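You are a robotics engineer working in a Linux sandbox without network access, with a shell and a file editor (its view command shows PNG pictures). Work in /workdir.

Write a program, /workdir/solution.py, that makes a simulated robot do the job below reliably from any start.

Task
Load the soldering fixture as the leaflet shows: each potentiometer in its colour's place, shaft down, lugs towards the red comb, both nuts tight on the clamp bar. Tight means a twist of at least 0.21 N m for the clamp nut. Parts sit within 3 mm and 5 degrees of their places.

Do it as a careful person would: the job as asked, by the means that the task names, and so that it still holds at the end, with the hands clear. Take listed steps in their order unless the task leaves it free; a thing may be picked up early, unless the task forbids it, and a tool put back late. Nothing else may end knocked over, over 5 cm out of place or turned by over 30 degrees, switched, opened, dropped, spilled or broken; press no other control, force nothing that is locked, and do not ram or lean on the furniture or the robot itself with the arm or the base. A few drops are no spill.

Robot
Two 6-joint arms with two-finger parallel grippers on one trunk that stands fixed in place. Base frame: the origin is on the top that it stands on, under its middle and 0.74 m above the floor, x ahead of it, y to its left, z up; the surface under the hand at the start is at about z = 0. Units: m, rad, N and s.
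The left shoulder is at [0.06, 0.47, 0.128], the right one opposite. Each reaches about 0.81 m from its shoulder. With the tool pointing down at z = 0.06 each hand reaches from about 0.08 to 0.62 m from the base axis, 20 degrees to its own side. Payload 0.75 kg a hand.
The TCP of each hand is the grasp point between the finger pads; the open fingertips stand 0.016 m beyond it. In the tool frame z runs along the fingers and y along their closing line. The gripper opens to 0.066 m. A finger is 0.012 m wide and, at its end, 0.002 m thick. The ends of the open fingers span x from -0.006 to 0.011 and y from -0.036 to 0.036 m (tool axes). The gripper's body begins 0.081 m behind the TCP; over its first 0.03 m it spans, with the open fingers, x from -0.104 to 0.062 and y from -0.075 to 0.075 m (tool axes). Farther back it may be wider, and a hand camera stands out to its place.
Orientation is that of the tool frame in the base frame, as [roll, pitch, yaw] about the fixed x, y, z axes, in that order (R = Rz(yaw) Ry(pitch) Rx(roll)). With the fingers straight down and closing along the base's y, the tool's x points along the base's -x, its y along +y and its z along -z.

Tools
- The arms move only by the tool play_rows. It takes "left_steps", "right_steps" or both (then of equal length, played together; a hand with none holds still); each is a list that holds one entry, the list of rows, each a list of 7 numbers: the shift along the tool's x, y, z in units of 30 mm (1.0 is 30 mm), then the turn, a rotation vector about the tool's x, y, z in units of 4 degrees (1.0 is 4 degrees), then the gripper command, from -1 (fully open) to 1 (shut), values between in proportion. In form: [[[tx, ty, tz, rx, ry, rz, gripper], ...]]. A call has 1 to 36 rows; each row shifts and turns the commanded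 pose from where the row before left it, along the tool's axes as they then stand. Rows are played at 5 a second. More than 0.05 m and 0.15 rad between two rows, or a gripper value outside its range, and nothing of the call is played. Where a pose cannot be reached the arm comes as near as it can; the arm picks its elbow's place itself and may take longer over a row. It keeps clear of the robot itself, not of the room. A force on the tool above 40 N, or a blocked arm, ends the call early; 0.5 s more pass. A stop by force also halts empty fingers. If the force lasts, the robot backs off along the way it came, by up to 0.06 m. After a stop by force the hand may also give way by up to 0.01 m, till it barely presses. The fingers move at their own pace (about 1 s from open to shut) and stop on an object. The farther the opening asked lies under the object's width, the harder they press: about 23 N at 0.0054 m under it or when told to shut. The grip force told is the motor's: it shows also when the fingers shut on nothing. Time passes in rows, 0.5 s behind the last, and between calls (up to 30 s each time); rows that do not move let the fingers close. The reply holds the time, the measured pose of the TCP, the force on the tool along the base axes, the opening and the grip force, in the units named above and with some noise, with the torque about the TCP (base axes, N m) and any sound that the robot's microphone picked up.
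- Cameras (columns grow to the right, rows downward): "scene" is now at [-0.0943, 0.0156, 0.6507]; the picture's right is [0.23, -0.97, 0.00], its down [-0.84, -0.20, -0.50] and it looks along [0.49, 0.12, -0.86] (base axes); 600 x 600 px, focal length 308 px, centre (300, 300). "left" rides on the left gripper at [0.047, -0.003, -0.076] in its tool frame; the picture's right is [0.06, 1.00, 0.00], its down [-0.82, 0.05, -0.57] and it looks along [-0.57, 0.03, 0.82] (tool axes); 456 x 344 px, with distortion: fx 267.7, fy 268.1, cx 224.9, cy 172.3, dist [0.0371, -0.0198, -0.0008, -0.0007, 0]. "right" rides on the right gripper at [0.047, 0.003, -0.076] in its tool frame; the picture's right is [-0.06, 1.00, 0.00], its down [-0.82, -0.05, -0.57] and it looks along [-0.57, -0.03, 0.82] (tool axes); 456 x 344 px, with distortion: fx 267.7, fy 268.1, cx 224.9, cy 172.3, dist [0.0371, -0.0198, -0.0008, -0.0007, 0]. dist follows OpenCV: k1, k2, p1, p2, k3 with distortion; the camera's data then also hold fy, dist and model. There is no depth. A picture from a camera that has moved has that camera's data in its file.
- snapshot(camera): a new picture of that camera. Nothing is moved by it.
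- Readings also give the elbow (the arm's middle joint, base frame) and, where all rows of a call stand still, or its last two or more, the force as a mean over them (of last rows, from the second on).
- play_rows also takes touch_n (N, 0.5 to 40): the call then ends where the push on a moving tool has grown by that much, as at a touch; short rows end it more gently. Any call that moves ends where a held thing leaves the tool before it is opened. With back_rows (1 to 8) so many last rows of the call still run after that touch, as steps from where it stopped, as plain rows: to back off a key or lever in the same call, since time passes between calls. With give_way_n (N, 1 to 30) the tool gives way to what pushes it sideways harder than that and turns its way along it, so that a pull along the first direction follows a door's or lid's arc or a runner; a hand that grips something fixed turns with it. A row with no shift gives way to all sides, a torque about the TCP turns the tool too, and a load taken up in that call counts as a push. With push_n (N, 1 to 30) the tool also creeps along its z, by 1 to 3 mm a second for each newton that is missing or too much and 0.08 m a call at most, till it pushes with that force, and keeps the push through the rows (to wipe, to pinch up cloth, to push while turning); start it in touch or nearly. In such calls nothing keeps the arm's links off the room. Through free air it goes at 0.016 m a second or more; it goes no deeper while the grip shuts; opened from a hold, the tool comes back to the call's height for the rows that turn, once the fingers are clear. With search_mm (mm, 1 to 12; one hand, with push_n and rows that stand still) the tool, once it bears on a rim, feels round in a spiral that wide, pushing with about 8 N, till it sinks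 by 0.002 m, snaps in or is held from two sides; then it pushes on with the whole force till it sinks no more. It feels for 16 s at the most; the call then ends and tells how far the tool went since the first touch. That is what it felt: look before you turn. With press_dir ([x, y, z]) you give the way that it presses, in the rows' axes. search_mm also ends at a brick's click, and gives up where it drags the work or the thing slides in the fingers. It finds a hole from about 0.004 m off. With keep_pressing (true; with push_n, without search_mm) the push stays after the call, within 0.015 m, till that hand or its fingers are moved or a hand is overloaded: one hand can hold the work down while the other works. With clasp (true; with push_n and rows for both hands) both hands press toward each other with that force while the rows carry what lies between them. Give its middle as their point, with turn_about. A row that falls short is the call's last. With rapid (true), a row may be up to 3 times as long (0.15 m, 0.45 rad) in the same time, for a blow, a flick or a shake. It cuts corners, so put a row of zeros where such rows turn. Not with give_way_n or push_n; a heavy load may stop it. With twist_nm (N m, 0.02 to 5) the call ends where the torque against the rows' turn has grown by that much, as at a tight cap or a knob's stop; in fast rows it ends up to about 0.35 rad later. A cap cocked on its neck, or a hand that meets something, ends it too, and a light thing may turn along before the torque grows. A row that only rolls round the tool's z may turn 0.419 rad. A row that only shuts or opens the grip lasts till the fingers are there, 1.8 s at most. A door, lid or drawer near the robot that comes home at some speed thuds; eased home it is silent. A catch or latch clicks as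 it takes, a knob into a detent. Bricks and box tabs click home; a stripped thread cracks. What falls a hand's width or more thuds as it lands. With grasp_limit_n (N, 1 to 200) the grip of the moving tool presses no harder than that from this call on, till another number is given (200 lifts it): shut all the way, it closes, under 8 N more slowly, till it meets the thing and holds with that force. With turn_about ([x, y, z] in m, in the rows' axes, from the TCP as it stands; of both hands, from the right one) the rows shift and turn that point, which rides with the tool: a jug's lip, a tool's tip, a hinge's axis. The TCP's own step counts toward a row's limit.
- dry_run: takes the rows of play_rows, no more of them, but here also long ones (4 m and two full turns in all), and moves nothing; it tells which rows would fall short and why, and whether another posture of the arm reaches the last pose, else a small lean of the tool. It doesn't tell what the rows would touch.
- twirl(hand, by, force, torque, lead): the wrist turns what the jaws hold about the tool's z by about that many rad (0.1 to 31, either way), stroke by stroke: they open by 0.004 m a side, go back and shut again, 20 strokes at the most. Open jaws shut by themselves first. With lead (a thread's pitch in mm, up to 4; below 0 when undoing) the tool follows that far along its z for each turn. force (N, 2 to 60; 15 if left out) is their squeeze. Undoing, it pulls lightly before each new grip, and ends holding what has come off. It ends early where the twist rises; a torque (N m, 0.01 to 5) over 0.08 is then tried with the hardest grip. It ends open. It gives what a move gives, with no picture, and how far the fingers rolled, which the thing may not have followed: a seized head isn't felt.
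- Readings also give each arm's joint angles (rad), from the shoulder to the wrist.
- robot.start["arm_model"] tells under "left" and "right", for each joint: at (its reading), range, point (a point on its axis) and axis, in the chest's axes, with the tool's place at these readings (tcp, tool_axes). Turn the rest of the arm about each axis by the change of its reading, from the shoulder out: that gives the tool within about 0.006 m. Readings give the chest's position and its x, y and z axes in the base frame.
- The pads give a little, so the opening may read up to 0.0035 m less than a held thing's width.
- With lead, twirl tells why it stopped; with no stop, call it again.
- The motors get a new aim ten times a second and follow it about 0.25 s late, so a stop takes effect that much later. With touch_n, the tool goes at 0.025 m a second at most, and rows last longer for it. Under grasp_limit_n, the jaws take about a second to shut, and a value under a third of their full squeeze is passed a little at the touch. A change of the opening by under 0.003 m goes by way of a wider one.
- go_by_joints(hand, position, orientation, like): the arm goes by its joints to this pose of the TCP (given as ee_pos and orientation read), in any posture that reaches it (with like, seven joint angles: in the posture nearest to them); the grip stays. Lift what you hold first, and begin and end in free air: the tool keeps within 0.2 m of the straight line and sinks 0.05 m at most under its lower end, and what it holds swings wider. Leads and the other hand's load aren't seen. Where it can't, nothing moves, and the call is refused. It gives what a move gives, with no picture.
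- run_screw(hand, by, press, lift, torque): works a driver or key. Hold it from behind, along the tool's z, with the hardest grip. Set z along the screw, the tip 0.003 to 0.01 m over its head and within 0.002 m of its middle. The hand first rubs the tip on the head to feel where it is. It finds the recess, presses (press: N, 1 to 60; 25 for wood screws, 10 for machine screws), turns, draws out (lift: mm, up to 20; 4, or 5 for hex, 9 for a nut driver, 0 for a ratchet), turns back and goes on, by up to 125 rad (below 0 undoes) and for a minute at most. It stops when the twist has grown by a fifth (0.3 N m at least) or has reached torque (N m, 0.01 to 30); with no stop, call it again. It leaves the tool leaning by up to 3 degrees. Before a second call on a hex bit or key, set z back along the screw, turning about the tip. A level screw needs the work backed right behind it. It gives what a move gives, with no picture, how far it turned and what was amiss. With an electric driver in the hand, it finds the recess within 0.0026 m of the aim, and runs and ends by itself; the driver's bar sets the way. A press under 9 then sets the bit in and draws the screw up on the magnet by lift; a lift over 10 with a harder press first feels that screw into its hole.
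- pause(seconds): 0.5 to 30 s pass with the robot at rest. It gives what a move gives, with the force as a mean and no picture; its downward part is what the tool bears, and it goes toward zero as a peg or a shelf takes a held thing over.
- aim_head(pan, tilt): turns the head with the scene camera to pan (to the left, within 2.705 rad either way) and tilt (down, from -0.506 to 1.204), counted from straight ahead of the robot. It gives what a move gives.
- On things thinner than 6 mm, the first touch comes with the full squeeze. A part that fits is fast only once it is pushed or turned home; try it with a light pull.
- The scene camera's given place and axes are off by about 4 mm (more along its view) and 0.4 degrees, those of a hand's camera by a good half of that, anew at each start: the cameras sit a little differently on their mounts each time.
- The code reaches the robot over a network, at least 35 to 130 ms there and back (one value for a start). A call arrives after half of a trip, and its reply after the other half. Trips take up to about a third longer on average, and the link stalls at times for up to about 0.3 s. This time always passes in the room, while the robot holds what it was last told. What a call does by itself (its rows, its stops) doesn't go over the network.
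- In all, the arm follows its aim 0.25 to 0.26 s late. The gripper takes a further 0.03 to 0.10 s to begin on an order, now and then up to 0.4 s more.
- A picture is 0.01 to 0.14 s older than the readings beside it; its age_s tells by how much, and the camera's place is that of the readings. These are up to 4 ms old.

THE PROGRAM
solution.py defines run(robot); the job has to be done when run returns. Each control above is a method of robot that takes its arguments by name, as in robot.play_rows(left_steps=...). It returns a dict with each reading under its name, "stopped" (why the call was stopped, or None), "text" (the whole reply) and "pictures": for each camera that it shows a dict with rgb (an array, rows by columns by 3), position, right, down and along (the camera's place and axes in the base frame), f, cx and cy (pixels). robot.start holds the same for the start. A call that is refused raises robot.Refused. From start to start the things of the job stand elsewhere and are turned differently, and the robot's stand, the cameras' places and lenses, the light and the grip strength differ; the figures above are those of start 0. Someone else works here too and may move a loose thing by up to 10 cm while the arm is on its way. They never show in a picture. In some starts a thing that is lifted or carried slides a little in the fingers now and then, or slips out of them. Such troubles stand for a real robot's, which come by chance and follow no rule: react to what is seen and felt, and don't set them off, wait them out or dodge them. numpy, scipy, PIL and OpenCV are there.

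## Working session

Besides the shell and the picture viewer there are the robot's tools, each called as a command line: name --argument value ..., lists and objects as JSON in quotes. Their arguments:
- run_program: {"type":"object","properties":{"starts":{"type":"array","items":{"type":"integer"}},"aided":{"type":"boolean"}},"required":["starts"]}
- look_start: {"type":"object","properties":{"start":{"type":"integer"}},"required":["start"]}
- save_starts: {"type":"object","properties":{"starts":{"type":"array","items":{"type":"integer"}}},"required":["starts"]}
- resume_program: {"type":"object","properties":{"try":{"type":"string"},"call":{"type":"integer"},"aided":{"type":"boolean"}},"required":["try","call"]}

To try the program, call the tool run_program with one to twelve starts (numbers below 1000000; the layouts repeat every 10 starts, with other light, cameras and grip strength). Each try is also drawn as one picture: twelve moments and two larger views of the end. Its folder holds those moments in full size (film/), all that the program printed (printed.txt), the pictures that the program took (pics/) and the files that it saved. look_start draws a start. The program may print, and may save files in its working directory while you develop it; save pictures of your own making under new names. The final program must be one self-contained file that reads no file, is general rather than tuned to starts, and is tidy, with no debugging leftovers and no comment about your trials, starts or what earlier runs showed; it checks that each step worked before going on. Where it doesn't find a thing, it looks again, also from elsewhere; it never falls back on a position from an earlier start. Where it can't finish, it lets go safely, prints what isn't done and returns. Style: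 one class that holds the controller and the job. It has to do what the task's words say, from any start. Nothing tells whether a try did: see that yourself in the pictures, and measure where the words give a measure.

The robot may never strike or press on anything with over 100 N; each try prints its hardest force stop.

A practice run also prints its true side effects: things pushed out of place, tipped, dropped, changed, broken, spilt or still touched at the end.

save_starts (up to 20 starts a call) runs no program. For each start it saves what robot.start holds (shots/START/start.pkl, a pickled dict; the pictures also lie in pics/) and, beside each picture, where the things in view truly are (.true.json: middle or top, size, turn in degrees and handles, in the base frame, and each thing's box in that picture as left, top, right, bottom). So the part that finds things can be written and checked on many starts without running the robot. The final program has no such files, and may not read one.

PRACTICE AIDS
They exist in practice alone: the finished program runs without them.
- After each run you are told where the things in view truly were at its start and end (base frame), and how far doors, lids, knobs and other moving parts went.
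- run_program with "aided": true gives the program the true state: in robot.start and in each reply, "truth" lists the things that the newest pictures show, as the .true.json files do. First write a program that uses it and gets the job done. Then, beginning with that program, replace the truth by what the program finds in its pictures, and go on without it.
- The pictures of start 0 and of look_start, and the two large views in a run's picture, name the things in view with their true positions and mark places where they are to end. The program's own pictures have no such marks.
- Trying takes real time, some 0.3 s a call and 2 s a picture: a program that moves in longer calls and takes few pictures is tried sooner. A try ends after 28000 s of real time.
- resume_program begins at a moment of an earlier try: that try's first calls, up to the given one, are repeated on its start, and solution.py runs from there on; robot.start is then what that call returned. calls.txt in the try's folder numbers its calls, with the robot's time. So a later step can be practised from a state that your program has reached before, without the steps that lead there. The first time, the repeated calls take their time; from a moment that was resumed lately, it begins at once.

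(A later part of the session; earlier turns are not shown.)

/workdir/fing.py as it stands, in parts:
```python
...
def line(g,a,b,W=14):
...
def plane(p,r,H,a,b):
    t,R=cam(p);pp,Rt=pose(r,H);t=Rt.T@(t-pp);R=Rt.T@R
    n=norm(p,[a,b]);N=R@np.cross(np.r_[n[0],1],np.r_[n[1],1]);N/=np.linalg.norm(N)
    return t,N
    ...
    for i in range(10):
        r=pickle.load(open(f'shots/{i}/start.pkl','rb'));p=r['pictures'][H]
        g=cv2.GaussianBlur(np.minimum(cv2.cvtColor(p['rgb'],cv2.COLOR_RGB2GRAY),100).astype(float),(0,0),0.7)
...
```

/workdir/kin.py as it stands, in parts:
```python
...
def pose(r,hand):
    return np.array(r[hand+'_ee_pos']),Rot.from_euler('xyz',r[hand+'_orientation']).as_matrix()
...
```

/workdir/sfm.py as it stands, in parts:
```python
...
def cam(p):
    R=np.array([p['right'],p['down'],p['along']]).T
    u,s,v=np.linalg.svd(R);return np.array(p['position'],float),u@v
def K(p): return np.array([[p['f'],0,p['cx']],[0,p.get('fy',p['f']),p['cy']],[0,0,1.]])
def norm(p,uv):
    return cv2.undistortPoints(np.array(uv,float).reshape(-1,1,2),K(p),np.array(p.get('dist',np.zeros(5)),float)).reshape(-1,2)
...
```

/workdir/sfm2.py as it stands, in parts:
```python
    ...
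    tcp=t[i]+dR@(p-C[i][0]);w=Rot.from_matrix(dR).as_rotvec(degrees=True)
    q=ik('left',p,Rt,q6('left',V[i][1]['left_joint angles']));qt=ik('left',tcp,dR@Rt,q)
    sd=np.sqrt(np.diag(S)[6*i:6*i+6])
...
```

View /workdir/tmp/a.png

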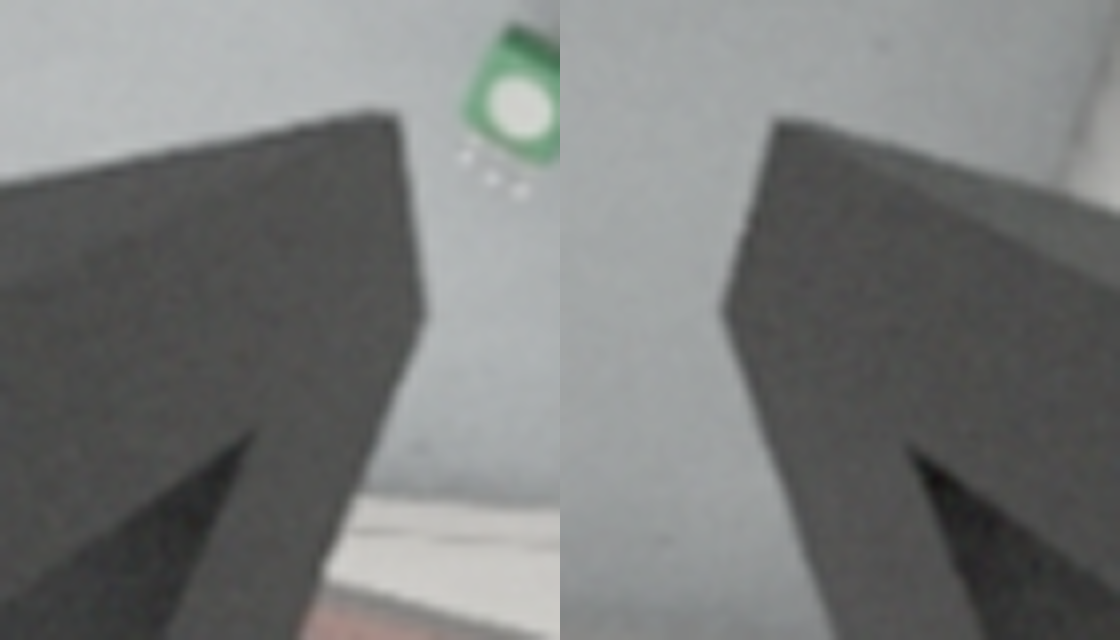

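```bash
cd /workdir; cat > fing2.py <<'EOF'
from fing import *
log=pickle.load(open('runs/003_start0/log.pkl','rb'))
pics=[s['pictures']['right'] for n,s in log if n.startswith('grip')]
ops=[0.066,0.0502,0.033,0.0231,0.0129,0.0]
r={'right_ee_pos':[0.3006,-0.2986,0.2401],'right_orientation':[-3.126,-0.026,3.138]}
t0,R0=cam(pics[-1]);pp,Rt=pose(r,'right');t=Rt.T@(t0-pp);R=Rt.T@R0
print(t,R)
def off(k,pts): return [(np.array(p)-[(k%3)*592.8,(k//3)*447.2])/1.3 for p in pts]
lines={
('in',-1):{0:[(170,205),(62,438)],1:[(792,205),(702,438)],2:[(1414,205),(1362,438)],3:[(246,650),(203,885)],4:[(856,650),(830,885)],5:[(1470,680),(1455,885)]},
('in',1):{0:[(410,195),(510,438)],1:[(975,195),(1056,438)],2:[(1538,195),(1592,438)],3:[(333,645),(381,885)],4:[(908,645),(941,885)],5:[(1480,680),(1504,885)]},
('tip',-1):{0:[(171,163),(177,183)],1:[(792,161),(797,181)],2:[(1415,159),(1418,179)],3:[(247,604),(249,624)],4:[(857,603),(859,623)]},
('tip',1):{0:[(407,148),(404,169)],1:[(971,149),(968,170)],2:[(1533,151),(1531,172)],3:[(330,600),(329,620)],4:[(905,601),(905,621)]},
('out',-1):{0:[(155,160),(10,203)],1:[(780,159),(610,214)],2:[(1400,158),(1215,228)],3:[(235,604),(70,673)],4:[(845,603),(705,669)],5:[(1460,603),(1340,667)]},
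('out',1):{0:[(425,146),(585,187)],1:[(985,148),(1180,200)],2:[(1548,150),(1720,203)],3:[(345,599),(510,652)],4:[(920,600),(1065,652)],5:[(1488,604),(1605,656)]},
('kn',-1):{3:[(5,680),(40,680)],4:[(600,678),(680,678)],5:[(1260,676),(1315,675)]},
('kn',1):{2:[(1745,207),(1775,206)],3:[(535,655),(588,652)],4:[(1095,655),(1160,651)],5:[(1630,659),(1680,656)]},
}
for (nm,s),d in lines.items():
    A=[];b=[];E=[]
    for k,pts in d.items():
        p=pics[k];g=cv2.GaussianBlur(np.minimum(p['rgb'].max(2),110).astype(float),(0,0),0.7)
        l=line(g,*off(k,pts),3);n=norm(p,l);N=R@np.cross(np.r_[n[0],1],np.r_[n[1],1]);N/=np.linalg.norm(N)
        o=t-[0,s*ops[k]/2,0];A.append(N);b.append(N@o);E.append((o,R@np.r_[n[0],1],R@np.r_[n[1],1]))
    A=np.array(A);b=np.array(b);u,sv,v=np.linalg.svd(A);D=v[2]
    X=np.linalg.lstsq(np.vstack([A,D]),np.r_[b,0],rcond=None)[0]
    print(nm,s,'res',(A@X-b)*1e3,A@D*1e3)
    if nm=='kn': print('  plane',A,b);continue
    if nm=='tip': print('  ',[(X+D*(x-X[0])/D[0])*1e3 for x in (-0.002,0.008)])
    else: print('  ',[(X+D*(z-X[2])/D[2])*1e3 for z in (0.019,0.016,0,-0.03,-0.06)])
EOF
python3 fing2.py
```

```text
[ 0.05  0.   -0.08] [[-0.06 -0.82 -0.57]
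 [ 1.   -0.05 -0.03]
 [-0.   -0.57  0.82]]
in -1 res [-0.15  0.49 -0.19 -0.23 -0.48  0.57] [  4.51  21.16 -35.65 -17.2   -2.87  31.13]
   [array([-5.9 , -1.03, 19.  ]), array([-6. , -1.1, 16. ]), array([-6.54, -1.45,  0.  ]), array([ -7.55,  -2.12, -30.  ]), array([ -8.56,  -2.79, -60.  ])]
in 1 res [-0.14 -0.15  0.13  0.18  0.52 -0.55] [ 0.84 -1.94 -0.21 -3.7  10.41 -5.45]
   [array([ 0.69, -0.94, 19.  ]), array([-0.34, -0.67, 16.  ]), array([-5.84,  0.78,  0.  ]), array([-16.16,   3.5 , -30.  ]), array([-26.48,   6.22, -60.  ])]
tip -1 res [-0.04 -0.06  0.14  0.07 -0.11] [  5.82 -31.56  27.45  10.18 -11.96]
   [array([-2.  , -0.54, 16.77]), array([ 8.  , -0.05, 16.  ])]
tip 1 res [ 0.06 -0.06  0.12 -0.21  0.08] [ -1.33   0.58  53.62 -53.9    1.01]
   [array([-2.  , -0.38, 16.09]), array([ 8.  , -0.24, 16.43])]
out -1 res [ 0.08  0.06 -0.08 -0.11 -0.08  0.13] [-0.36  0.36 -1.04 -0.25  2.52 -1.23]
   [array([ 8.31,  1.27, 19.  ]), array([ 8.91, -0.08, 16.  ]), array([12.11, -7.32,  0.  ]), array([ 18.12, -20.89, -30.  ]), array([ 24.13, -34.47, -60.  ])]
out 1 res [-0.05 -0.07  0.02  0.08  0.18 -0.16] [ 1.17 -0.96 -0.48 -0.15  0.11  0.31]
   [array([ 8.23, -1.17, 19.  ]), array([ 8.84,  0.14, 16.  ]), array([12.08,  7.11,  0.  ]), array([ 18.16,  20.18, -30.  ]), array([ 24.24,  33.25, -60.  ])]
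kn -1 res [ 0.02 -0.04  0.02] [ 0.49 -1.05  0.57]
  plane [[-0.79 -0.06 -0.61]
 [-0.8  -0.05 -0.6 ]
 [-0.81 -0.05 -0.58]] [0.01 0.01 0.01]
kn 1 res [-0.    0.02 -0.01  0.  ] [ 2.22 -3.1  -1.91  2.78]
  plane [[-0.79  0.06 -0.6 ]
 [-0.8   0.05 -0.59]
 [-0.81  0.05 -0.59]
 [-0.81  0.06 -0.58]] [0.01 0.01 0.01 0.01]
```

```bash
cd /workdir; cat > ortho0.py <<'EOF'
from sfm import *
ims=[]
for i in range(10):
    r=pickle.load(open(f'shots/{i}/start.pkl','rb'));p=r['pictures']['scene'];t,R=cam(p)
    ys=np.arange(0.72,-0.46,-0.002);xs=np.arange(0.75,-0.1,-0.002)
    X=np.stack(np.broadcast_arrays(xs[:,None],ys[None,:],0.0),-1);c=(X-t)@R
    uv=(c[...,:2]/c[...,2:]*p['f']+[p['cx'],p['cy']]).astype(np.float32)
    im=cv2.remap(p['rgb'],uv,None,cv2.INTER_CUBIC)[...,::-1].copy()
    for y in np.arange(-0.4,0.71,0.1):
        for x in np.arange(0,0.71,0.1): cv2.circle(im,(int((0.72-y)/0.002),int((0.75-x)/0.002)),1,(0,0,255),-1)
    cv2.putText(im,str(i),(5,20),0,0.7,(0,255,255),2);ims.append(im)
    print(i,t,r['head pan, tilt'])
ims+=[ims[0]*0]*2
cv2.imwrite('tmp/a.png',np.vstack([np.hstack(ims[k:k+3]) for k in range(0,12,3)]))
EOF
python3 ortho0.py
```

```text
0 [-0.09  0.02  0.65] [0.234, 1.044]
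1 [-0.09  0.03  0.66] [0.368, 0.969]
2 [-0.1   0.02  0.65] [0.262, 1.108]
3 [-0.09  0.01  0.65] [0.124, 1.066]
4 [-0.1   0.01  0.65] [0.176, 1.121]
5 [-0.09  0.01  0.65] [0.197, 1.035]
6 [-0.09  0.02  0.66] [0.284, 0.951]
7 [-0.09  0.03  0.66] [0.351, 0.918]
8 [-0.1   0.01  0.65] [0.239, 1.122]
9 [-0.1   0.02  0.65] [0.257, 1.049]
```

View /workdir/tmp/a.png

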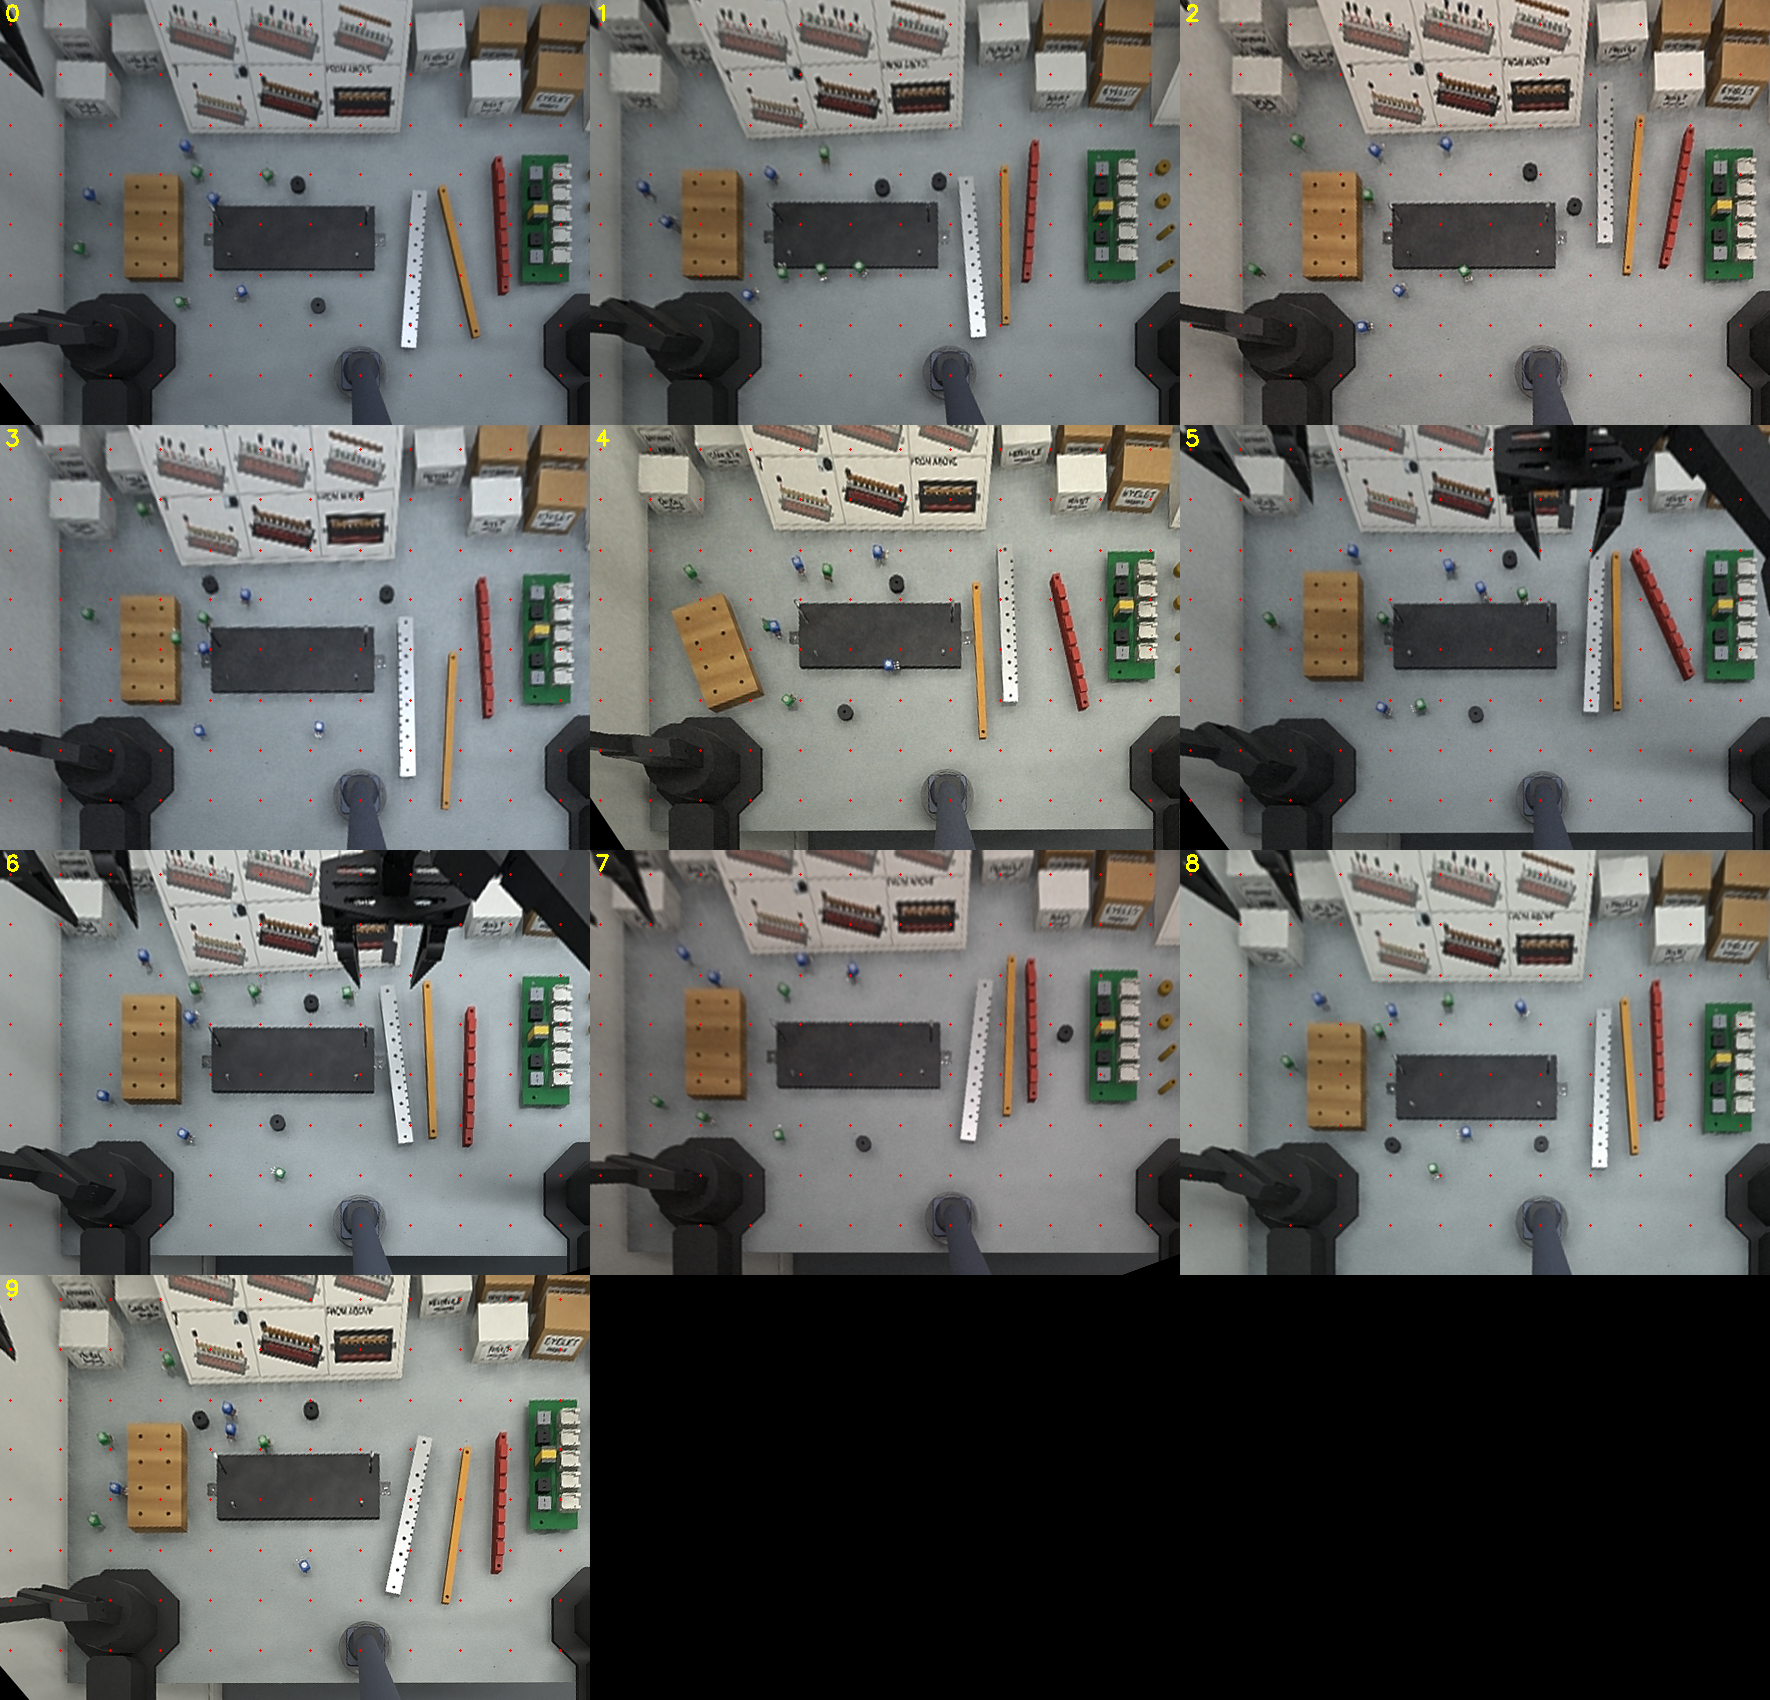

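```bash
mkdir -p /workdir/src; cd /workdir; cat > src/00_head.py <<'EOF'
"""Load the soldering fixture: nest bar, comb, eight potentiometers, clamp bar and two nuts.

The arms' readings are too coarse for these fits, so one Kalman state holds the arms' calibration,
the cameras' mounts and the pose of every part, and each picture refines it by matching the parts'
outlines. The joints are driven against their friction to the angles that this state asks for.
"""
from types import SimpleNamespace

import cv2
import numpy as np
from scipy.spatial import ConvexHull
from scipy.spatial.transform import Rotation

MM = 0.001
DEG = np.pi / 180
SIDE = {"left": 1, "right": -1}
UPPER_ARM, ELBOW_OFFSET, FOREARM, WRIST_TO_TCP = 0.3, 0.05955, 0.3, 0.1997
FULL_OPENING = 0.066

# Fixture frame, in mm: origin on the table midway between the studs, x along the bars, -y to the comb.
PLATE_TOP, STUD_X, STUD_TOP = 10, 144, 80
PIN_X, PIN_Y = 126.5, -65.5
NEST_TOP = 22
PLACES_X = np.arange(8) * 30 - 105


def frame(position=(0, 0, 0), turn=(0, 0, 0)):
    pose = np.eye(4)
    pose[:3, :3] = cv2.Rodrigues(np.asarray(turn, float))[0]
    pose[:3, 3] = position
    return pose


def shift(x=0.0, y=0.0, z=0.0):
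    return frame((x, y, z))


def spin(x=0.0, y=0.0, z=0.0):
    return frame(turn=(x, y, z))


def inverse(pose):
    back = np.eye(4)
    back[:3, :3] = pose[:3, :3].T
    back[:3, 3] = -pose[:3, 3] @ pose[:3, :3]
    return back


def apply(pose, points):
    return np.asarray(points) @ pose[:3, :3].T + pose[:3, 3]


def turn_of(pose):
    return Rotation.from_matrix(pose[:3, :3]).as_rotvec()


def yaw_of(pose):
    return np.arctan2(pose[1, 0] - pose[0, 1], pose[0, 0] + pose[1, 1])


def wrap(angle):
    return (angle + np.pi) % (2 * np.pi) - np.pi


def unit(vectors):
    return vectors / np.maximum(np.linalg.norm(vectors, axis=-1, keepdims=True), 1e-12)


def adjoint(pose):
    """Maps a small shift and turn in the pose's own axes to a twist about the outer origin."""
    matrix = np.zeros((6, 6))
    matrix[:3, :3] = matrix[3:, 3:] = pose[:3, :3]
    matrix[:3, 3:] = np.cross(pose[:3, 3], pose[:3, :3].T).T
    return matrix


def tool_down(position, heading, lean=0.0):
    """Tool pose with the camera looking towards `heading` and the fingers leaning that way."""
    return frame(position, (0, 0, heading)) @ spin(y=np.pi - lean)


EOF
cat > src/10_shapes.py <<'EOF'
def box(x, y, z, bevel=0.0):
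    """Corner points of a box given by its three spans, its edges rounded by `bevel`."""
    corners = np.array([(a, b, c) for a in x for b in y for c in z], float)
    if not bevel:
        return corners
    outward = np.sign(corners - corners.mean(axis=0))
    arcs = unit(np.array([(a, b, c) for a in (0, 1) for b in (0, 1) for c in (0, 1)][1:], float))
    return (corners[:, None] + bevel * outward[:, None] * (arcs - 1)).reshape(-1, 3)


def cylinder(x, y, z, diameter):
    angles = np.arange(24) * np.pi / 12
    return np.array([(x + diameter / 2 * np.cos(a), y + diameter / 2 * np.sin(a), h) for a in angles for h in z])


def disc(x, y, z, diameter):
    return cylinder(x, y, (z - 0.01, z + 0.01), diameter)


def shape(solids, marks=(), unseen=()):
    """Edge samples and bounding boxes of a part. Solids and marks are (points in mm, tone) and convex."""
    samples, tones, flat = [], [], []
    for index, (points, tone) in enumerate([*solids, *marks]):
        hull = ConvexHull(points)
        normals = hull.equations[:, :3]
        for face, (corners, neighbours) in enumerate(zip(hull.simplices, hull.neighbors)):
            for opposite, other in enumerate(neighbours):
                if other > face and normals[face] @ normals[other] < 0.9999:
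                    a, b = points[np.delete(corners, opposite)] * MM
                    count = int(np.ceil(np.linalg.norm(b - a) / MM))
                    samples += [(a + (b - a) * (k + 0.5) / count, (b - a) / count, normals[face], normals[other])
                                for k in range(count)]
                    tones += [tone] * count
                    flat += [index >= len(solids)] * count
    at, along, face_a, face_b = np.array(samples).transpose(1, 0, 2)
    bodies = [points for points, _ in solids] + list(unseen)
    return SimpleNamespace(at=at, along=along, face_a=face_a, face_b=face_b, tone=np.array(tones),
                           flat=np.array(flat), rank=np.arange(len(at)) * 0.618034 % 1,
                           boxes=np.array([(p.min(axis=0), p.max(axis=0)) for p in bodies]) * MM)


def part_shapes():
    ends = (-1, 1)
    shapes = {
        "plate": shape([(box((-160, 160), (-87.5, 36.5), (0, PLATE_TOP)), "dark")],
                       unseen=[cylinder(s * STUD_X, 0, (PLATE_TOP, STUD_TOP), 6) for s in ends]
                       + [cylinder(s * PIN_X, PIN_Y, (PLATE_TOP, 22), 6) for s in ends]
                       + [box((-180, 180), (-37.5, -13.5), (0, 5))]),
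        "nest": shape([(box((-153, 153), (-14, 14), (0, NEST_TOP)), "any")],
                      [(disc(x, 0, NEST_TOP, 7), "dark") for x in (-STUD_X, *PLACES_X, STUD_X)]),
        "comb": shape([(box((-133, 133), (-7, 7), (0, 22)), "red")]
                      + [(box((x - 12, x + 12), (-7, 7), (20, 28), 1), "red") for x in PLACES_X[1:] - 15],
                      [(disc(s * PIN_X, 0, 22, 7), "dark") for s in ends]),
        "clamp": shape([(box((-153, 153), (-7, 7), (0, 14)), "orange")],
                       [(disc(s * STUD_X, 0, 14, 7), "dark") for s in ends]),
        "nut": shape([(cylinder(0, 0, (3, 15), 29.5), "dark")], [(disc(0, 0, 15, 6), "dark")]),
    }
    for colour in ("green", "blue"):
        shapes[colour] = shape([(box((-8, 8), (-8, 8), (20, 32), 1.5), colour)], [(disc(0, 0, 32, 10), "pale")],
                               unseen=[cylinder(0, 0, (0, 20), 6), box((-6.5, 6.5), (-20, -8), (18, 20))])
    for s in ends:
        shapes[f"finger{s}"] = shape([(np.array([(2.6 + x * (5.2 + 0.2 * up), s * y, 16 - up) for x in ends
                                                 for up in (0, 36) for y in (0.04 * up, 0.5 + 0.44 * up)]), "dark")])
    return shapes


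def tone_of(rgb, tone):
    """A value that is about one higher on a surface of this tone than beside it."""
    red, green, blue = rgb[..., 0], rgb[..., 1], rgb[..., 2]
    if tone == "blue":
        return 2 * (blue - red) / (blue + red + 20)
    if tone == "green":
        return 3.5 * (2 * green - red - blue) / (2 * green + red + blue + 40)
    if tone == "red":
        return 2 * (red - green) / (red + green + 20)
    if tone == "orange":
        return 1.8 * (red - blue) / (red + blue + 20)
    if tone == "pale":
        return np.log(red + 8)
    return -1.6 * np.log((red + green + blue) / 3 + 8)


def crossings(starts, ends, boxes):
    """Where each line, counted from 0 at its start to 1 at its end, first enters any of the boxes."""
    step = (ends - starts)[:, None]
    step = np.where(np.abs(step) < 1e-9, 1e-9, step)
    low, high = (boxes[:, 0] - starts) / step, (boxes[:, 1] - starts) / step
    enter, leave = np.minimum(low, high).max(axis=2), np.maximum(low, high).min(axis=2)
    return np.where((enter < leave) & (leave > 0), enter, np.inf).min(axis=1)


EOF
cat > src/20_class.py <<'EOF'
class FixtureLoader:
    """The controller of both arms and the job."""

    ARM_SPREAD = np.r_[np.array([0.7, 0.7, 1.0, 3, 3, 3]) * DEG, [5 * MM] * 3, [0.3 * DEG] * 3]
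    PLAY_SPREAD = np.r_[[0.6 * MM] * 3, [0.15 * DEG] * 3]
    MOUNT_SPREAD = np.r_[[2.5 * MM] * 3, [0.25 * DEG] * 3]
    SCENE_SPREAD = np.r_[4 * MM, 4 * MM, 7 * MM, [0.45 * DEG] * 3]

    def __init__(self, robot):
        self.robot = robot
        self.shapes = part_shapes()
        self.random = np.random.default_rng(0)
        self.state, self.covariance, self.slots = np.zeros(0), np.zeros((0, 0)), {}
        self.things = {}
        self.arms = {hand: self.new_arm(hand) for hand in SIDE}
        self.set_slot("scene", self.SCENE_SPREAD)

    # ------------------------------------------------------------------ kinematics

    def new_arm(self, hand):
        start = self.robot.start
        model = start["arm_model"][hand]
        signs = np.array([-SIDE[hand], 1, 1, -SIDE[hand], 1, -SIDE[hand]])
        joints = [0, 1, 3, 4, 5, 6]
        self.set_slot(hand, self.ARM_SPREAD)
        self.set_slot(hand + " play", self.PLAY_SPREAD)
        self.set_slot(hand + " mount", self.MOUNT_SPREAD)
        q = signs * np.array(start[hand + "_joint angles"])[joints]
        return SimpleNamespace(
            shoulder=np.add(model["point"][1], start["chest position"]), limits=np.array(model["range"])[joints],
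            signs=signs, joints=joints, q=q, seen_q=q, opening=start[hand + "_opening"],
            mount=inverse(self.read_pose(start, hand)) @ self.picture_pose(start["pictures"][hand]))

    @staticmethod
    def read_pose(reply, hand):
        return frame(reply[hand + "_ee_pos"], Rotation.from_euler("xyz", reply[hand + "_orientation"]).as_rotvec())

    def links(self, hand, q):
        """Frames at the base, shoulder, elbow, forearm, wrist and TCP for these joint angles."""
        base = frame(self.arms[hand].shoulder, (0, 0, q[0]))
        shoulder = base @ spin(y=q[1])
        elbow = shoulder @ frame((ELBOW_OFFSET, 0, UPPER_ARM), (0, q[2], 0))
        forearm = elbow @ spin(z=q[3])
        wrist = forearm @ frame((0, 0, FOREARM), (0, q[4], 0))
        return base, shoulder, elbow, forearm, wrist, wrist @ frame((0, 0, WRIST_TO_TCP), (0, 0, q[5]))

    def joint_twists(self, hand, q):
        links = self.links(hand, q)
        axes = np.array([link[:3, axis] for link, axis in zip(links, (2, 1, 1, 2, 1, 2))])
        return np.vstack([np.cross([link[:3, 3] for link in links], axes).T, axes.T])

    def solve(self, hand, pose):
        """Joint angles (elbow up, wrist unflipped) that read as this pose, or None out of reach."""
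        x, y, z = apply(pose, (0, 0, -WRIST_TO_TCP)) - self.arms[hand].shoulder
        upper, bend = np.hypot(UPPER_ARM, ELBOW_OFFSET), np.arctan2(ELBOW_OFFSET, UPPER_ARM)
        cosine = (x * x + y * y + z * z - upper ** 2 - FOREARM ** 2) / (2 * upper * FOREARM)
        if abs(cosine) > 1:
            return None
        fold = np.arccos(cosine)
        base = np.arctan2(y, x)
        shoulder = np.arctan2(np.hypot(x, y), z) - np.arctan2(FOREARM * np.sin(fold), upper + FOREARM * cosine) - bend
        wrist = inverse(spin(z=base) @ spin(y=shoulder + fold + bend)) @ pose
        return np.array([base, shoulder, fold + bend, np.arctan2(wrist[1, 2], wrist[0, 2]),
                         np.arccos(np.clip(wrist[2, 2], -1, 1)), np.arctan2(wrist[2, 1], -wrist[2, 0])])

    def tool(self, hand, q=None):
        """Where the tool truly is at these readings, as far as is known."""
        error, play = self.value(hand), self.value(hand + " play")
        read = self.links(hand, (self.arms[hand].q if q is None else q) + error[:6])[-1]
        return frame(error[6:9], error[9:]) @ read @ frame(play[:3], play[3:])

    def joints_for(self, hand, pose):
        """The readings at which the tool truly has this pose, or None."""
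        error, play = self.value(hand), self.value(hand + " play")
        q = self.solve(hand, inverse(frame(error[6:9], error[9:])) @ pose @ inverse(frame(play[:3], play[3:])))
        return None if q is None else q - error[:6]

    # ------------------------------------------------------------------ what is known

    def value(self, name):
        return self.state[self.slots[name]]

    def set_slot(self, name, spread):
        """Gives the state a fresh, independent block of unknowns."""
        if name not in self.slots:
            self.slots[name] = slice(len(self.state), len(self.state) + len(spread))
            self.state = np.pad(self.state, (0, len(spread)))
            self.covariance = np.pad(self.covariance, (0, len(spread)))
        self.state[self.slots[name]] = 0
        self.covariance[self.slots[name]] = self.covariance[:, self.slots[name]] = 0
        self.loosen(name, spread)

    def loosen(self, name, spread):
        self.covariance[self.slots[name], self.slots[name]] += np.diag(np.square(spread))

    def put(self, name, kind, pose, spread, hand=None):
        """Notes a thing at a pose, in the room or in a hand's tool frame; spread is in mm and degrees."""
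        self.things[name] = SimpleNamespace(kind=kind, anchor=pose, hand=hand)
        self.set_slot(name, np.multiply(spread, [MM] * 3 + [DEG] * 3))

    def local_pose(self, name):
        return self.things[name].anchor @ frame(self.value(name)[:3], self.value(name)[3:])

    def pose(self, name):
        hand = self.things[name].hand
        return self.tool(hand) @ self.local_pose(name) if hand else self.local_pose(name)

    def tool_twists(self, hand):
        """How each unknown moves the tool."""
        twists = np.zeros((6, len(self.state)))
        twists[:, self.slots[hand]] = np.hstack([self.joint_twists(hand, self.arms[hand].q + self.value(hand)[:6]),
                                                 np.eye(6)])
        twists[:, self.slots[hand + " play"]] = adjoint(self.tool(hand))
        return twists

    def thing_twists(self, name):
        hand = self.things[name].hand
        twists = self.tool_twists(hand) if hand else np.zeros((6, len(self.state)))
        twists[:, self.slots[name]] = adjoint(self.pose(name))
        return twists

    # ------------------------------------------------------------------ cameras

    @staticmethod
    def picture_pose(picture):
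        axes = np.column_stack([picture["right"], picture["down"], picture["along"]])
        return frame(picture["position"], Rotation.from_matrix(axes).as_rotvec())

    def make_view(self, camera, picture):
        view = SimpleNamespace(
            camera=camera, rgb=cv2.GaussianBlur(picture["rgb"].astype(np.float32), (0, 0), 0.5),
            given=self.picture_pose(picture), focal=np.array([picture["f"], picture.get("fy", picture["f"])]),
            centre=np.array([picture["cx"], picture["cy"]]), lens=np.array(picture.get("dist", np.zeros(5)), float))
        if camera in SIDE:
            arm = self.arms[camera]
            arm.q = self.solve(camera, view.given @ inverse(arm.mount))
        for hand, arm in self.arms.items():
            kept = np.exp(-np.abs(arm.q - arm.seen_q) @ [2, 2, 2, 1, 1, 1])
            slot = self.slots[hand + " play"]
            self.state[slot] *= kept
            self.covariance[slot] *= kept
            self.covariance[:, slot] *= kept
            self.loosen(hand + " play", self.PLAY_SPREAD * np.sqrt(1 - kept ** 2))
            arm.seen_q = arm.q
        return view

    def eye(self, view):
        """The camera's true pose."""
        if view.camera == "scene":
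            return view.given @ frame(self.value("scene")[:3], self.value("scene")[3:])
        return self.tool(view.camera) @ self.mount(view.camera)

    def mount(self, hand):
        error = self.value(hand + " mount")
        return self.arms[hand].mount @ frame(error[:3], error[3:])

    def eye_twists(self, view):
        held = view.camera in SIDE
        twists = self.tool_twists(view.camera) if held else np.zeros((6, len(self.state)))
        twists[:, self.slots[view.camera + " mount" if held else "scene"]] = adjoint(self.eye(view))
        return twists

    @staticmethod
    def pixels(view, points):
        """Pixels of points in the camera's frame."""
        flat = np.clip(points[..., :2] / np.maximum(points[..., 2:], 1e-4), -1.5, 1.5)
        x, y = flat[..., 0], flat[..., 1]
        k1, k2, p1, p2, _ = view.lens
        r2 = x * x + y * y
        radial = 1 + k1 * r2 + k2 * r2 * r2
        bent = np.stack([x * radial + 2 * p1 * x * y + p2 * (r2 + 2 * x * x),
                         y * radial + 2 * p2 * x * y + p1 * (r2 + 2 * y * y)], axis=-1)
        return bent * view.focal + view.centre

    def on_level(self, view, pixels, height):
        """Where the rays through these pixels meet a level plane."""
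        flat = cv2.undistortPoints(((np.reshape(pixels, (-1, 1, 2)) - view.centre) / view.focal), np.eye(3), view.lens)
        eye = self.eye(view)
        rays = np.pad(flat[:, 0], ((0, 0), (0, 1)), constant_values=1) @ eye[:3, :3].T
        return eye[:3, 3] + rays * ((height - eye[2, 3]) / np.minimum(rays[:, 2:], -1e-3))

    def free_pixels(self, view, margin=3):
        """The part of a picture that the camera's own fingers leave free."""
        free = np.ones(view.rgb.shape[:2], np.uint8)
        if view.camera in SIDE:
            to_camera = inverse(self.mount(view.camera))
            for s in (-1, 1):
                corners = np.array([(16.5, 20, -28), (8, 0, 16), (-2.8, 0, 16), (-15, 2, -40)]) * MM
                corners[:, 1] = s * (corners[:, 1] + self.arms[view.camera].opening / 2)
                outer, near, far, inner = self.pixels(view, apply(to_camera, corners))
                knuckle = near + (outer - near) * 46 / max(outer[1] - near[1], 1)
                outline = [near, far, far + 4 * (inner - far), (228 + s * 500, 700), knuckle + (s * 500, -15), knuckle]
                cv2.fillPoly(free, [np.int32(outline)], 0)
        return cv2.erode(free, np.ones((2 * margin + 1,) * 2, np.uint8), borderValue=0)

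    def arm_boxes(self, hand):
        """(pose, boxes) that enclose an arm's links, gripper and fingers."""
        _, shoulder, elbow, _, _, _ = self.links(hand, self.arms[hand].q)
        gap = self.arms[hand].opening / 2 / MM
        fingers = [np.sort([(-3 - 0.2 * up, s * gap, 16 - up), (8 + 0.2 * up, s * (gap + 1 + 0.44 * up), 16 - start)], 0)
                   for s in (-1, 1) for start, up in ((0, 12), (12, 30), (30, 60), (60, 97))]
        body = [((-30, -75, -125), (62, 75, -70)), ((-104, -30, -160), (45, 30, -81)), ((-45, -45, -240), (45, 45, -110))]
        return [(shoulder, np.array([((-35, -50, -30), (35, 50, 300)), ((-35, -50, 260), (100, 50, 340))]) * MM),
                (elbow, np.array([((-40, -45, -30), (40, 45, 330))]) * MM),
                (self.tool(hand), np.array(fingers + body) * MM)]

    def hidden(self, view, points, reach=1 - 1e-3, skip=None):
        """Which of these points in the room lie behind a known thing or an arm."""
        origin = self.eye(view)[:3, 3]
        blockers = [(self.pose(name), self.shapes[thing.kind].boxes + np.array([[0.6], [-0.6]]) * MM)
                    for name, thing in self.things.items() if name != skip]
        blockers += [pair for hand in SIDE if hand != view.camera for pair in self.arm_boxes(hand)]
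        covered = np.zeros(len(points), bool)
        for pose, boxes in blockers:
            to_local = inverse(pose)
            covered |= crossings(apply(to_local, origin), apply(to_local, points), boxes) < reach
        return covered

    # ------------------------------------------------------------------ matching outlines

    def outline(self, view, name):
        """The visible outline of a thing: pixels, outward normals and how the unknowns move them."""
        thing = self.things[name]
        model, eye = self.shapes[thing.kind], self.eye(view)
        relative = inverse(eye) @ self.pose(name)
        origin = inverse(relative)[:3, 3]
        sight = model.at - origin
        index = np.flatnonzero(np.sum(sight * model.face_a, 1) * np.sum(sight * model.face_b, 1) < 0)
        points = apply(relative, model.at[index])
        pixel = self.pixels(view, points)
        along = self.pixels(view, apply(relative, model.at[index] + model.along[index])) - pixel
        outward = unit(np.cross(sight[index], model.along[index]))
        outward *= np.sign(np.sum(outward * (model.face_a + model.face_b)[index], 1))[:, None]
        beside = model.at[index] + outward * np.linalg.norm(sight[index], axis=1)[:, None] * 1.5 / view.focal[0]
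        free = self.free_pixels(view) if not thing.kind.startswith("finger") else np.pad(
            np.ones(np.subtract(view.rgb.shape[:2], 8)), 4)
        column, row = np.clip(pixel.round(), 0, np.subtract(free.shape[::-1], 1)).astype(int).T
        keep = (points[:, 2] > 0.02) & (free[row, column] > 0) & (model.rank[index] < np.linalg.norm(along, axis=1) / 2)
        behind = crossings(origin, beside, model.boxes + np.array([[0.05], [-0.05]]) * MM)
        keep &= behind > np.where(model.flat[index], 1 - 0.003 / np.linalg.norm(sight[index], axis=1), 2)
        keep[keep] = ~self.hidden(view, apply(self.pose(name), beside[keep]), skip=name)
        index, points, pixel = index[keep], points[keep], pixel[keep]
        normal = unit(along[keep][:, ::-1] * (1, -1))
        normal *= np.sign(np.sum(normal * (self.pixels(view, apply(relative, beside[keep])) - pixel), 1))[:, None]
        pull = np.column_stack([normal, -np.sum(normal * points[:, :2], 1) / points[:, 2]]) * view.focal[0] / points[:, 2:]
        return SimpleNamespace(name=name, view=view, pixel=pixel, normal=normal, tone=model.tone[index],
                               rows=np.hstack([pull, np.cross(points, pull)]),
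                               twists=adjoint(inverse(eye)) @ (self.thing_twists(name) - self.eye_twists(view)))

    def scan(self, edge, reach):
        """Reads the picture across each outline point: offsets, how well an edge fits there, and its steepness."""
        offsets = np.arange(-reach - 2, reach + 2.1, 0.5)
        grid = edge.pixel[:, None] + offsets[:, None] * edge.normal[:, None]
        sideways = 0.7 * edge.normal[:, None, ::-1] * (1, -1)
        rgb = sum(cv2.remap(edge.view.rgb, np.float32(grid + k * sideways), None, cv2.INTER_LINEAR,
                            borderMode=cv2.BORDER_REPLICATE) for k in (-1, 0, 1)) / 3
        fits = np.zeros((len(grid), len(offsets) - 6))
        for tone in set(edge.tone):
            level = tone_of(rgb[edge.tone == tone], tone)
            step = level[:, :-6] - level[:, 6:]
            fits[edge.tone == tone] = 2.5 * np.abs(step) if tone == "any" else step
        if not self.things[edge.name].kind.startswith("finger"):
            fits *= cv2.remap(self.free_pixels(edge.view, 2), np.float32(grid[:, 3:-3]), None, cv2.INTER_NEAREST)
        return offsets[3:-3], fits, np.linalg.norm(rgb[:, 4:-2] - rgb[:, 2:-4], axis=2)

    def find_edges(self, edge):
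        """Sets each outline point's distance to the edge that it most likely is, and the trust in that."""
        spread = np.sqrt(np.sum(edge.rows @ (edge.twists @ self.covariance @ edge.twists.T) * edge.rows, 1))
        spread = np.clip(spread, 1.0, edge.limit)
        offsets, fits, steep = self.scan(edge, int(2.5 * spread.max() + 1))
        peak = np.zeros(steep.shape, bool)
        peak[:, 1:-1] = (steep[:, 1:-1] >= steep[:, :-2]) & (steep[:, 1:-1] > steep[:, 2:])
        score = peak * np.clip(fits, 0, 0.8) * np.exp(-0.25 * (offsets / spread[:, None]) ** 2)
        rows, best = np.arange(len(score)), np.clip(score.argmax(axis=1), 1, len(offsets) - 2)
        before, at, after = (steep[rows, best + k] for k in (-1, 0, 1))
        edge.gap = offsets[best] + 0.25 * np.clip((before - after) / np.minimum(before - 2 * at + after, -1e-6), -1, 1)
        edge.trust = peak[rows, best] * np.clip(fits[rows, best] * 4 - 0.6, 0, 1)
        edge.spread = spread

    def search(self, edges, prior):
        """Moves the state to the best of many draws from its uncertainty, for outlines that may be far off."""
        values, vectors = np.linalg.eigh(self.covariance)
        root = vectors * np.sqrt(np.maximum(values, 0))
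        moves = [edge.rows @ edge.twists @ root for edge in edges]
        _, sizes, basis = np.linalg.svd(np.vstack(moves), full_matrices=False)
        basis = basis[sizes > 0.7 * np.sqrt(sum(map(len, moves)))]
        if not len(basis):
            return
        moves = [move @ basis.T for move in moves]
        scans = [self.scan(edge, int(min(3.5 * np.linalg.norm(move, axis=1).max() + 3, 70))) for edge, move in zip(edges, moves)]
        draws, width = self.random.normal(size=(1500, len(basis))) * 1.2, 1.0
        for _ in range(7):
            score = -0.004 * np.sum(draws ** 2, axis=1)
            for move, (offsets, fits, _) in zip(moves, scans):
                blur = max(0.6 * width * np.sqrt(np.mean(np.sum(move ** 2, 1))), 1)
                thin = slice(None, None, len(move) // 120 + 1)
                field = cv2.GaussianBlur(np.clip(fits[thin], 0, 0.7), (int(3 * blur) * 2 + 1, 1), blur) * max(blur / 3, 1)
                place = np.clip((draws @ move[thin].T - offsets[0]) * 2, 0, len(offsets) - 1).round().astype(int)
                score += field[np.arange(len(field)), place].mean(axis=1) * len(move) / sum(map(len, moves))
            best = draws[np.argsort(-score)[:30]]
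            width *= 0.55
            draws = np.vstack([best, np.repeat(best, 25, axis=0) + self.random.normal(size=(750, len(basis))) * width * 0.6])
        self.state = prior + root @ (best[0] @ basis)

    def fit(self, views, names, wide=False):
        """Refines the state from these pictures. Returns, per thing, the share of its outline that matched."""
        prior = self.state.copy()
        spread = self.covariance

        def outlines():
            found = [self.outline(view, name) for view in views for name in names]
            return [edge for edge in found if len(edge.pixel) >= 8]

        if wide and (edges := outlines()):
            self.search(edges, prior)
        edges, posterior = [], spread
        for limit in (4, 3, 1.5, 1):
            edges = outlines()
            for edge in edges:
                edge.limit = limit
                self.find_edges(edge)
            origin = self.state.copy()
            for cut in (2.5, 1.6, 1.0, 1.0):
                information, pull = np.zeros_like(spread), np.zeros(len(prior))
                for edge in edges:
                    edge.miss = edge.gap - edge.rows @ (edge.twists @ (self.state - origin))
                    weight = edge.trust * np.clip(1 - (edge.miss / (cut * (edge.spread + 0.3))) ** 2, 0, 1) ** 2
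                    weighted = edge.rows.T * weight / (0.3 ** 2 * (1 + len(weight) / 40))
                    information += edge.twists.T @ (weighted @ edge.rows) @ edge.twists
                    pull += edge.twists.T @ (weighted @ (edge.gap + edge.rows @ (edge.twists @ (origin - prior))))
                posterior = np.linalg.solve(np.eye(len(prior)) + spread @ information, spread)
                self.state = prior + posterior @ pull
        self.covariance = (posterior + posterior.T) / 2
        self.edges = edges
        match = {}
        for name in names:
            hits = [(edge.trust > 0.2) & (np.abs(edge.miss) < 1) for edge in edges if edge.name == name]
            match[name] = float(np.concatenate(hits).mean()) if hits else 0.0
        return match

    def fit_fingers(self, view):
        """Finds how the hand's camera sits, from the open fingers."""
        names = [f"finger{s}" for s in (-1, 1)]
        for name, s in zip(names, (-1, 1)):
            self.put(name, name, shift(y=s * self.arms[view.camera].opening / 2), [0.1, 0.1, 0.1, 0.2, 0.2, 0.2], view.camera)
        match = self.fit([view], names, wide=True)
        for name in names:
            del self.things[name]
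        return min(match.values())

EOF
cat > dbg.py <<'EOF'
import glob,pickle,json,sys,time,cv2,numpy as np
np.set_printoptions(precision=2,suppress=True,linewidth=170)
def source(): return ''.join(open(f).read() for f in sorted(glob.glob('/workdir/src/[0-9]*.py')))
exec(compile(source(),'built.py','exec'));open('/workdir/built.py','w').write(source())
def draw(L,view,edges=None,sc=3,gamma=0.7):
    im=cv2.resize((255*(view.rgb.clip(0,255)/255)**gamma).astype(np.uint8)[...,::-1],None,fx=sc,fy=sc,interpolation=cv2.INTER_CUBIC)
    if view.camera!='scene':
        cs,_=cv2.findContours(L.free_pixels(view,0),cv2.RETR_LIST,cv2.CHAIN_APPROX_NONE)
        cv2.drawContours(im,[np.int32((c+.5)*sc) for c in cs],-1,(255,100,0),1)
    for e in (L.edges if edges is None else edges):
        if e.view is not view: continue
        for i,p in enumerate(e.pixel):
            ok=hasattr(e,'miss') and e.trust[i]>0.2 and abs(e.miss[i])<1
            cv2.circle(im,tuple(np.int32(((p+.5)*sc-.5)*16).tolist()),12,(0,255,0) if ok else (0,0,255),-1,cv2.LINE_AA,4)
    return im
def sheet(ims,cols,out='/workdir/tmp/a.png'):
    h=max(i.shape[0] for i in ims);w=max(i.shape[1] for i in ims)
    ims=[np.pad(i,((0,h-i.shape[0]),(0,w-i.shape[1]),(0,0))) for i in ims]
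    while len(ims)%cols: ims.append(ims[0]*0)
    cv2.imwrite(out,np.vstack([np.hstack(ims[i:i+cols]) for i in range(0,len(ims),cols)]))
def start(i): return pickle.load(open(f'/workdir/shots/{i}/start.pkl','rb'))
def truth(i):
    seen={}
    for c in ['scene','left','right']:
        for t in json.load(open(f'/workdir/shots/{i}/pics/000_{c}.true.json'))['things']: seen[(t['name'],tuple(t['centre']))]=t
    return list(seen.values())
EOF
cat > t1.py <<'EOF'
from dbg import *
ims=[]
for i in range(10):
    s=start(i);L=FixtureLoader(SimpleNamespace(start=s))
    for h in SIDE:
        t0=time.time();v=L.make_view(h,s['pictures'][h]);m=L.fit_fingers(v)
        print(i,h,round(m,2),L.mount(h)[:3,3]*1e3,L.value(h+' mount')[:3]*1e3,L.value(h+' mount')[3:]/DEG,round(time.time()-t0,2))
        if i<2: ims.append(draw(L,v,sc=2))
sheet(ims,2)
EOF
python3 t1.py
```

```text
0 left 0.25 [ 44.7   -4.62 -76.64] [-2.5   2.   -0.01] [-0.04 -0.06  0.01] 0.04
0 right 0.25 [ 46.14   3.85 -75.49] [0.37 0.91 0.63] [-0.02 -0.01  0.02] 0.05
1 left 0.26 [ 43.41  -1.36 -72.18] [1.57 1.92 5.13] [-0.13  0.08  0.03] 0.04
1 right 0.25 [ 45.9    0.68 -76.83] [-0.9   1.9  -0.55] [-0.05 -0.01  0.01] 0.04
2 left 0.26 [ 45.28  -0.99 -74.37] [ 2.57 -0.07  1.29] [-0.05  0.01 -0.01] 0.04
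2 right 0.28 [ 46.69   1.48 -75.39] [-2.09 -0.44 -0.06] [-0.05 -0.01  0.07] 0.04
3 left 0.26 [ 44.71  -3.35 -75.53] [-0.08  2.77  1.85] [-0.14 -0.01 -0.05] 0.04
3 right 0.27 [ 44.28   3.59 -73.73] [1.89 0.98 2.94] [-0.08  0.04 -0.03] 0.04
4 left 0.26 [ 45.21  -2.69 -74.76] [0.59 1.67 1.8 ] [-0.06 -0.04 -0.07] 0.04
4 right 0.26 [ 49.74   4.26 -77.86] [ 1.92 -1.28 -3.69] [-0.09  0.03 -0.08] 0.04
5 left 0.26 [ 45.88  -4.7  -72.71] [-2.23 -0.1   3.31] [-0.06 -0.05  0.  ] 0.03
5 right 0.26 [ 48.84   1.28 -73.92] [-1.1  -1.69  0.75] [0.   0.03 0.07] 0.03
6 left 0.26 [ 47.83  -3.37 -73.44] [ 0.58 -2.34  0.87] [ 0.   -0.01 -0.18] 0.04
6 right 0.26 [ 46.05   2.99 -75.74] [-0.13  0.25 -0.58] [-0.11  0.07  0.14] 0.04
7 left 0.26 [ 40.95  -0.28 -70.81] [1.45 1.96 7.18] [-0.09  0.01 -0.12] 0.04
7 right 0.3 [ 45.55  -0.56 -79.08] [-4.02  4.07 -1.53] [ 0.09 -0.03 -0.1 ] 0.04
8 left 0.17 [ 46.59  -3.5  -78.35] [-0.01  3.07 -1.6 ] [-0.03  0.04 -0.19] 0.04
8 right 0.26 [ 45.04   2.43 -77.69] [ 0.54  2.6  -0.75] [-0.05  0.01  0.04] 0.04
9 left 0.25 [ 48.83  -2.52 -76.05] [-0.69 -1.3  -1.62] [-0.03 -0.01 -0.1 ] 0.03
9 right 0.26 [ 44.77   2.53 -73.99] [-0.43  1.8   2.97] [0.02 0.01 0.1 ] 0.03
```

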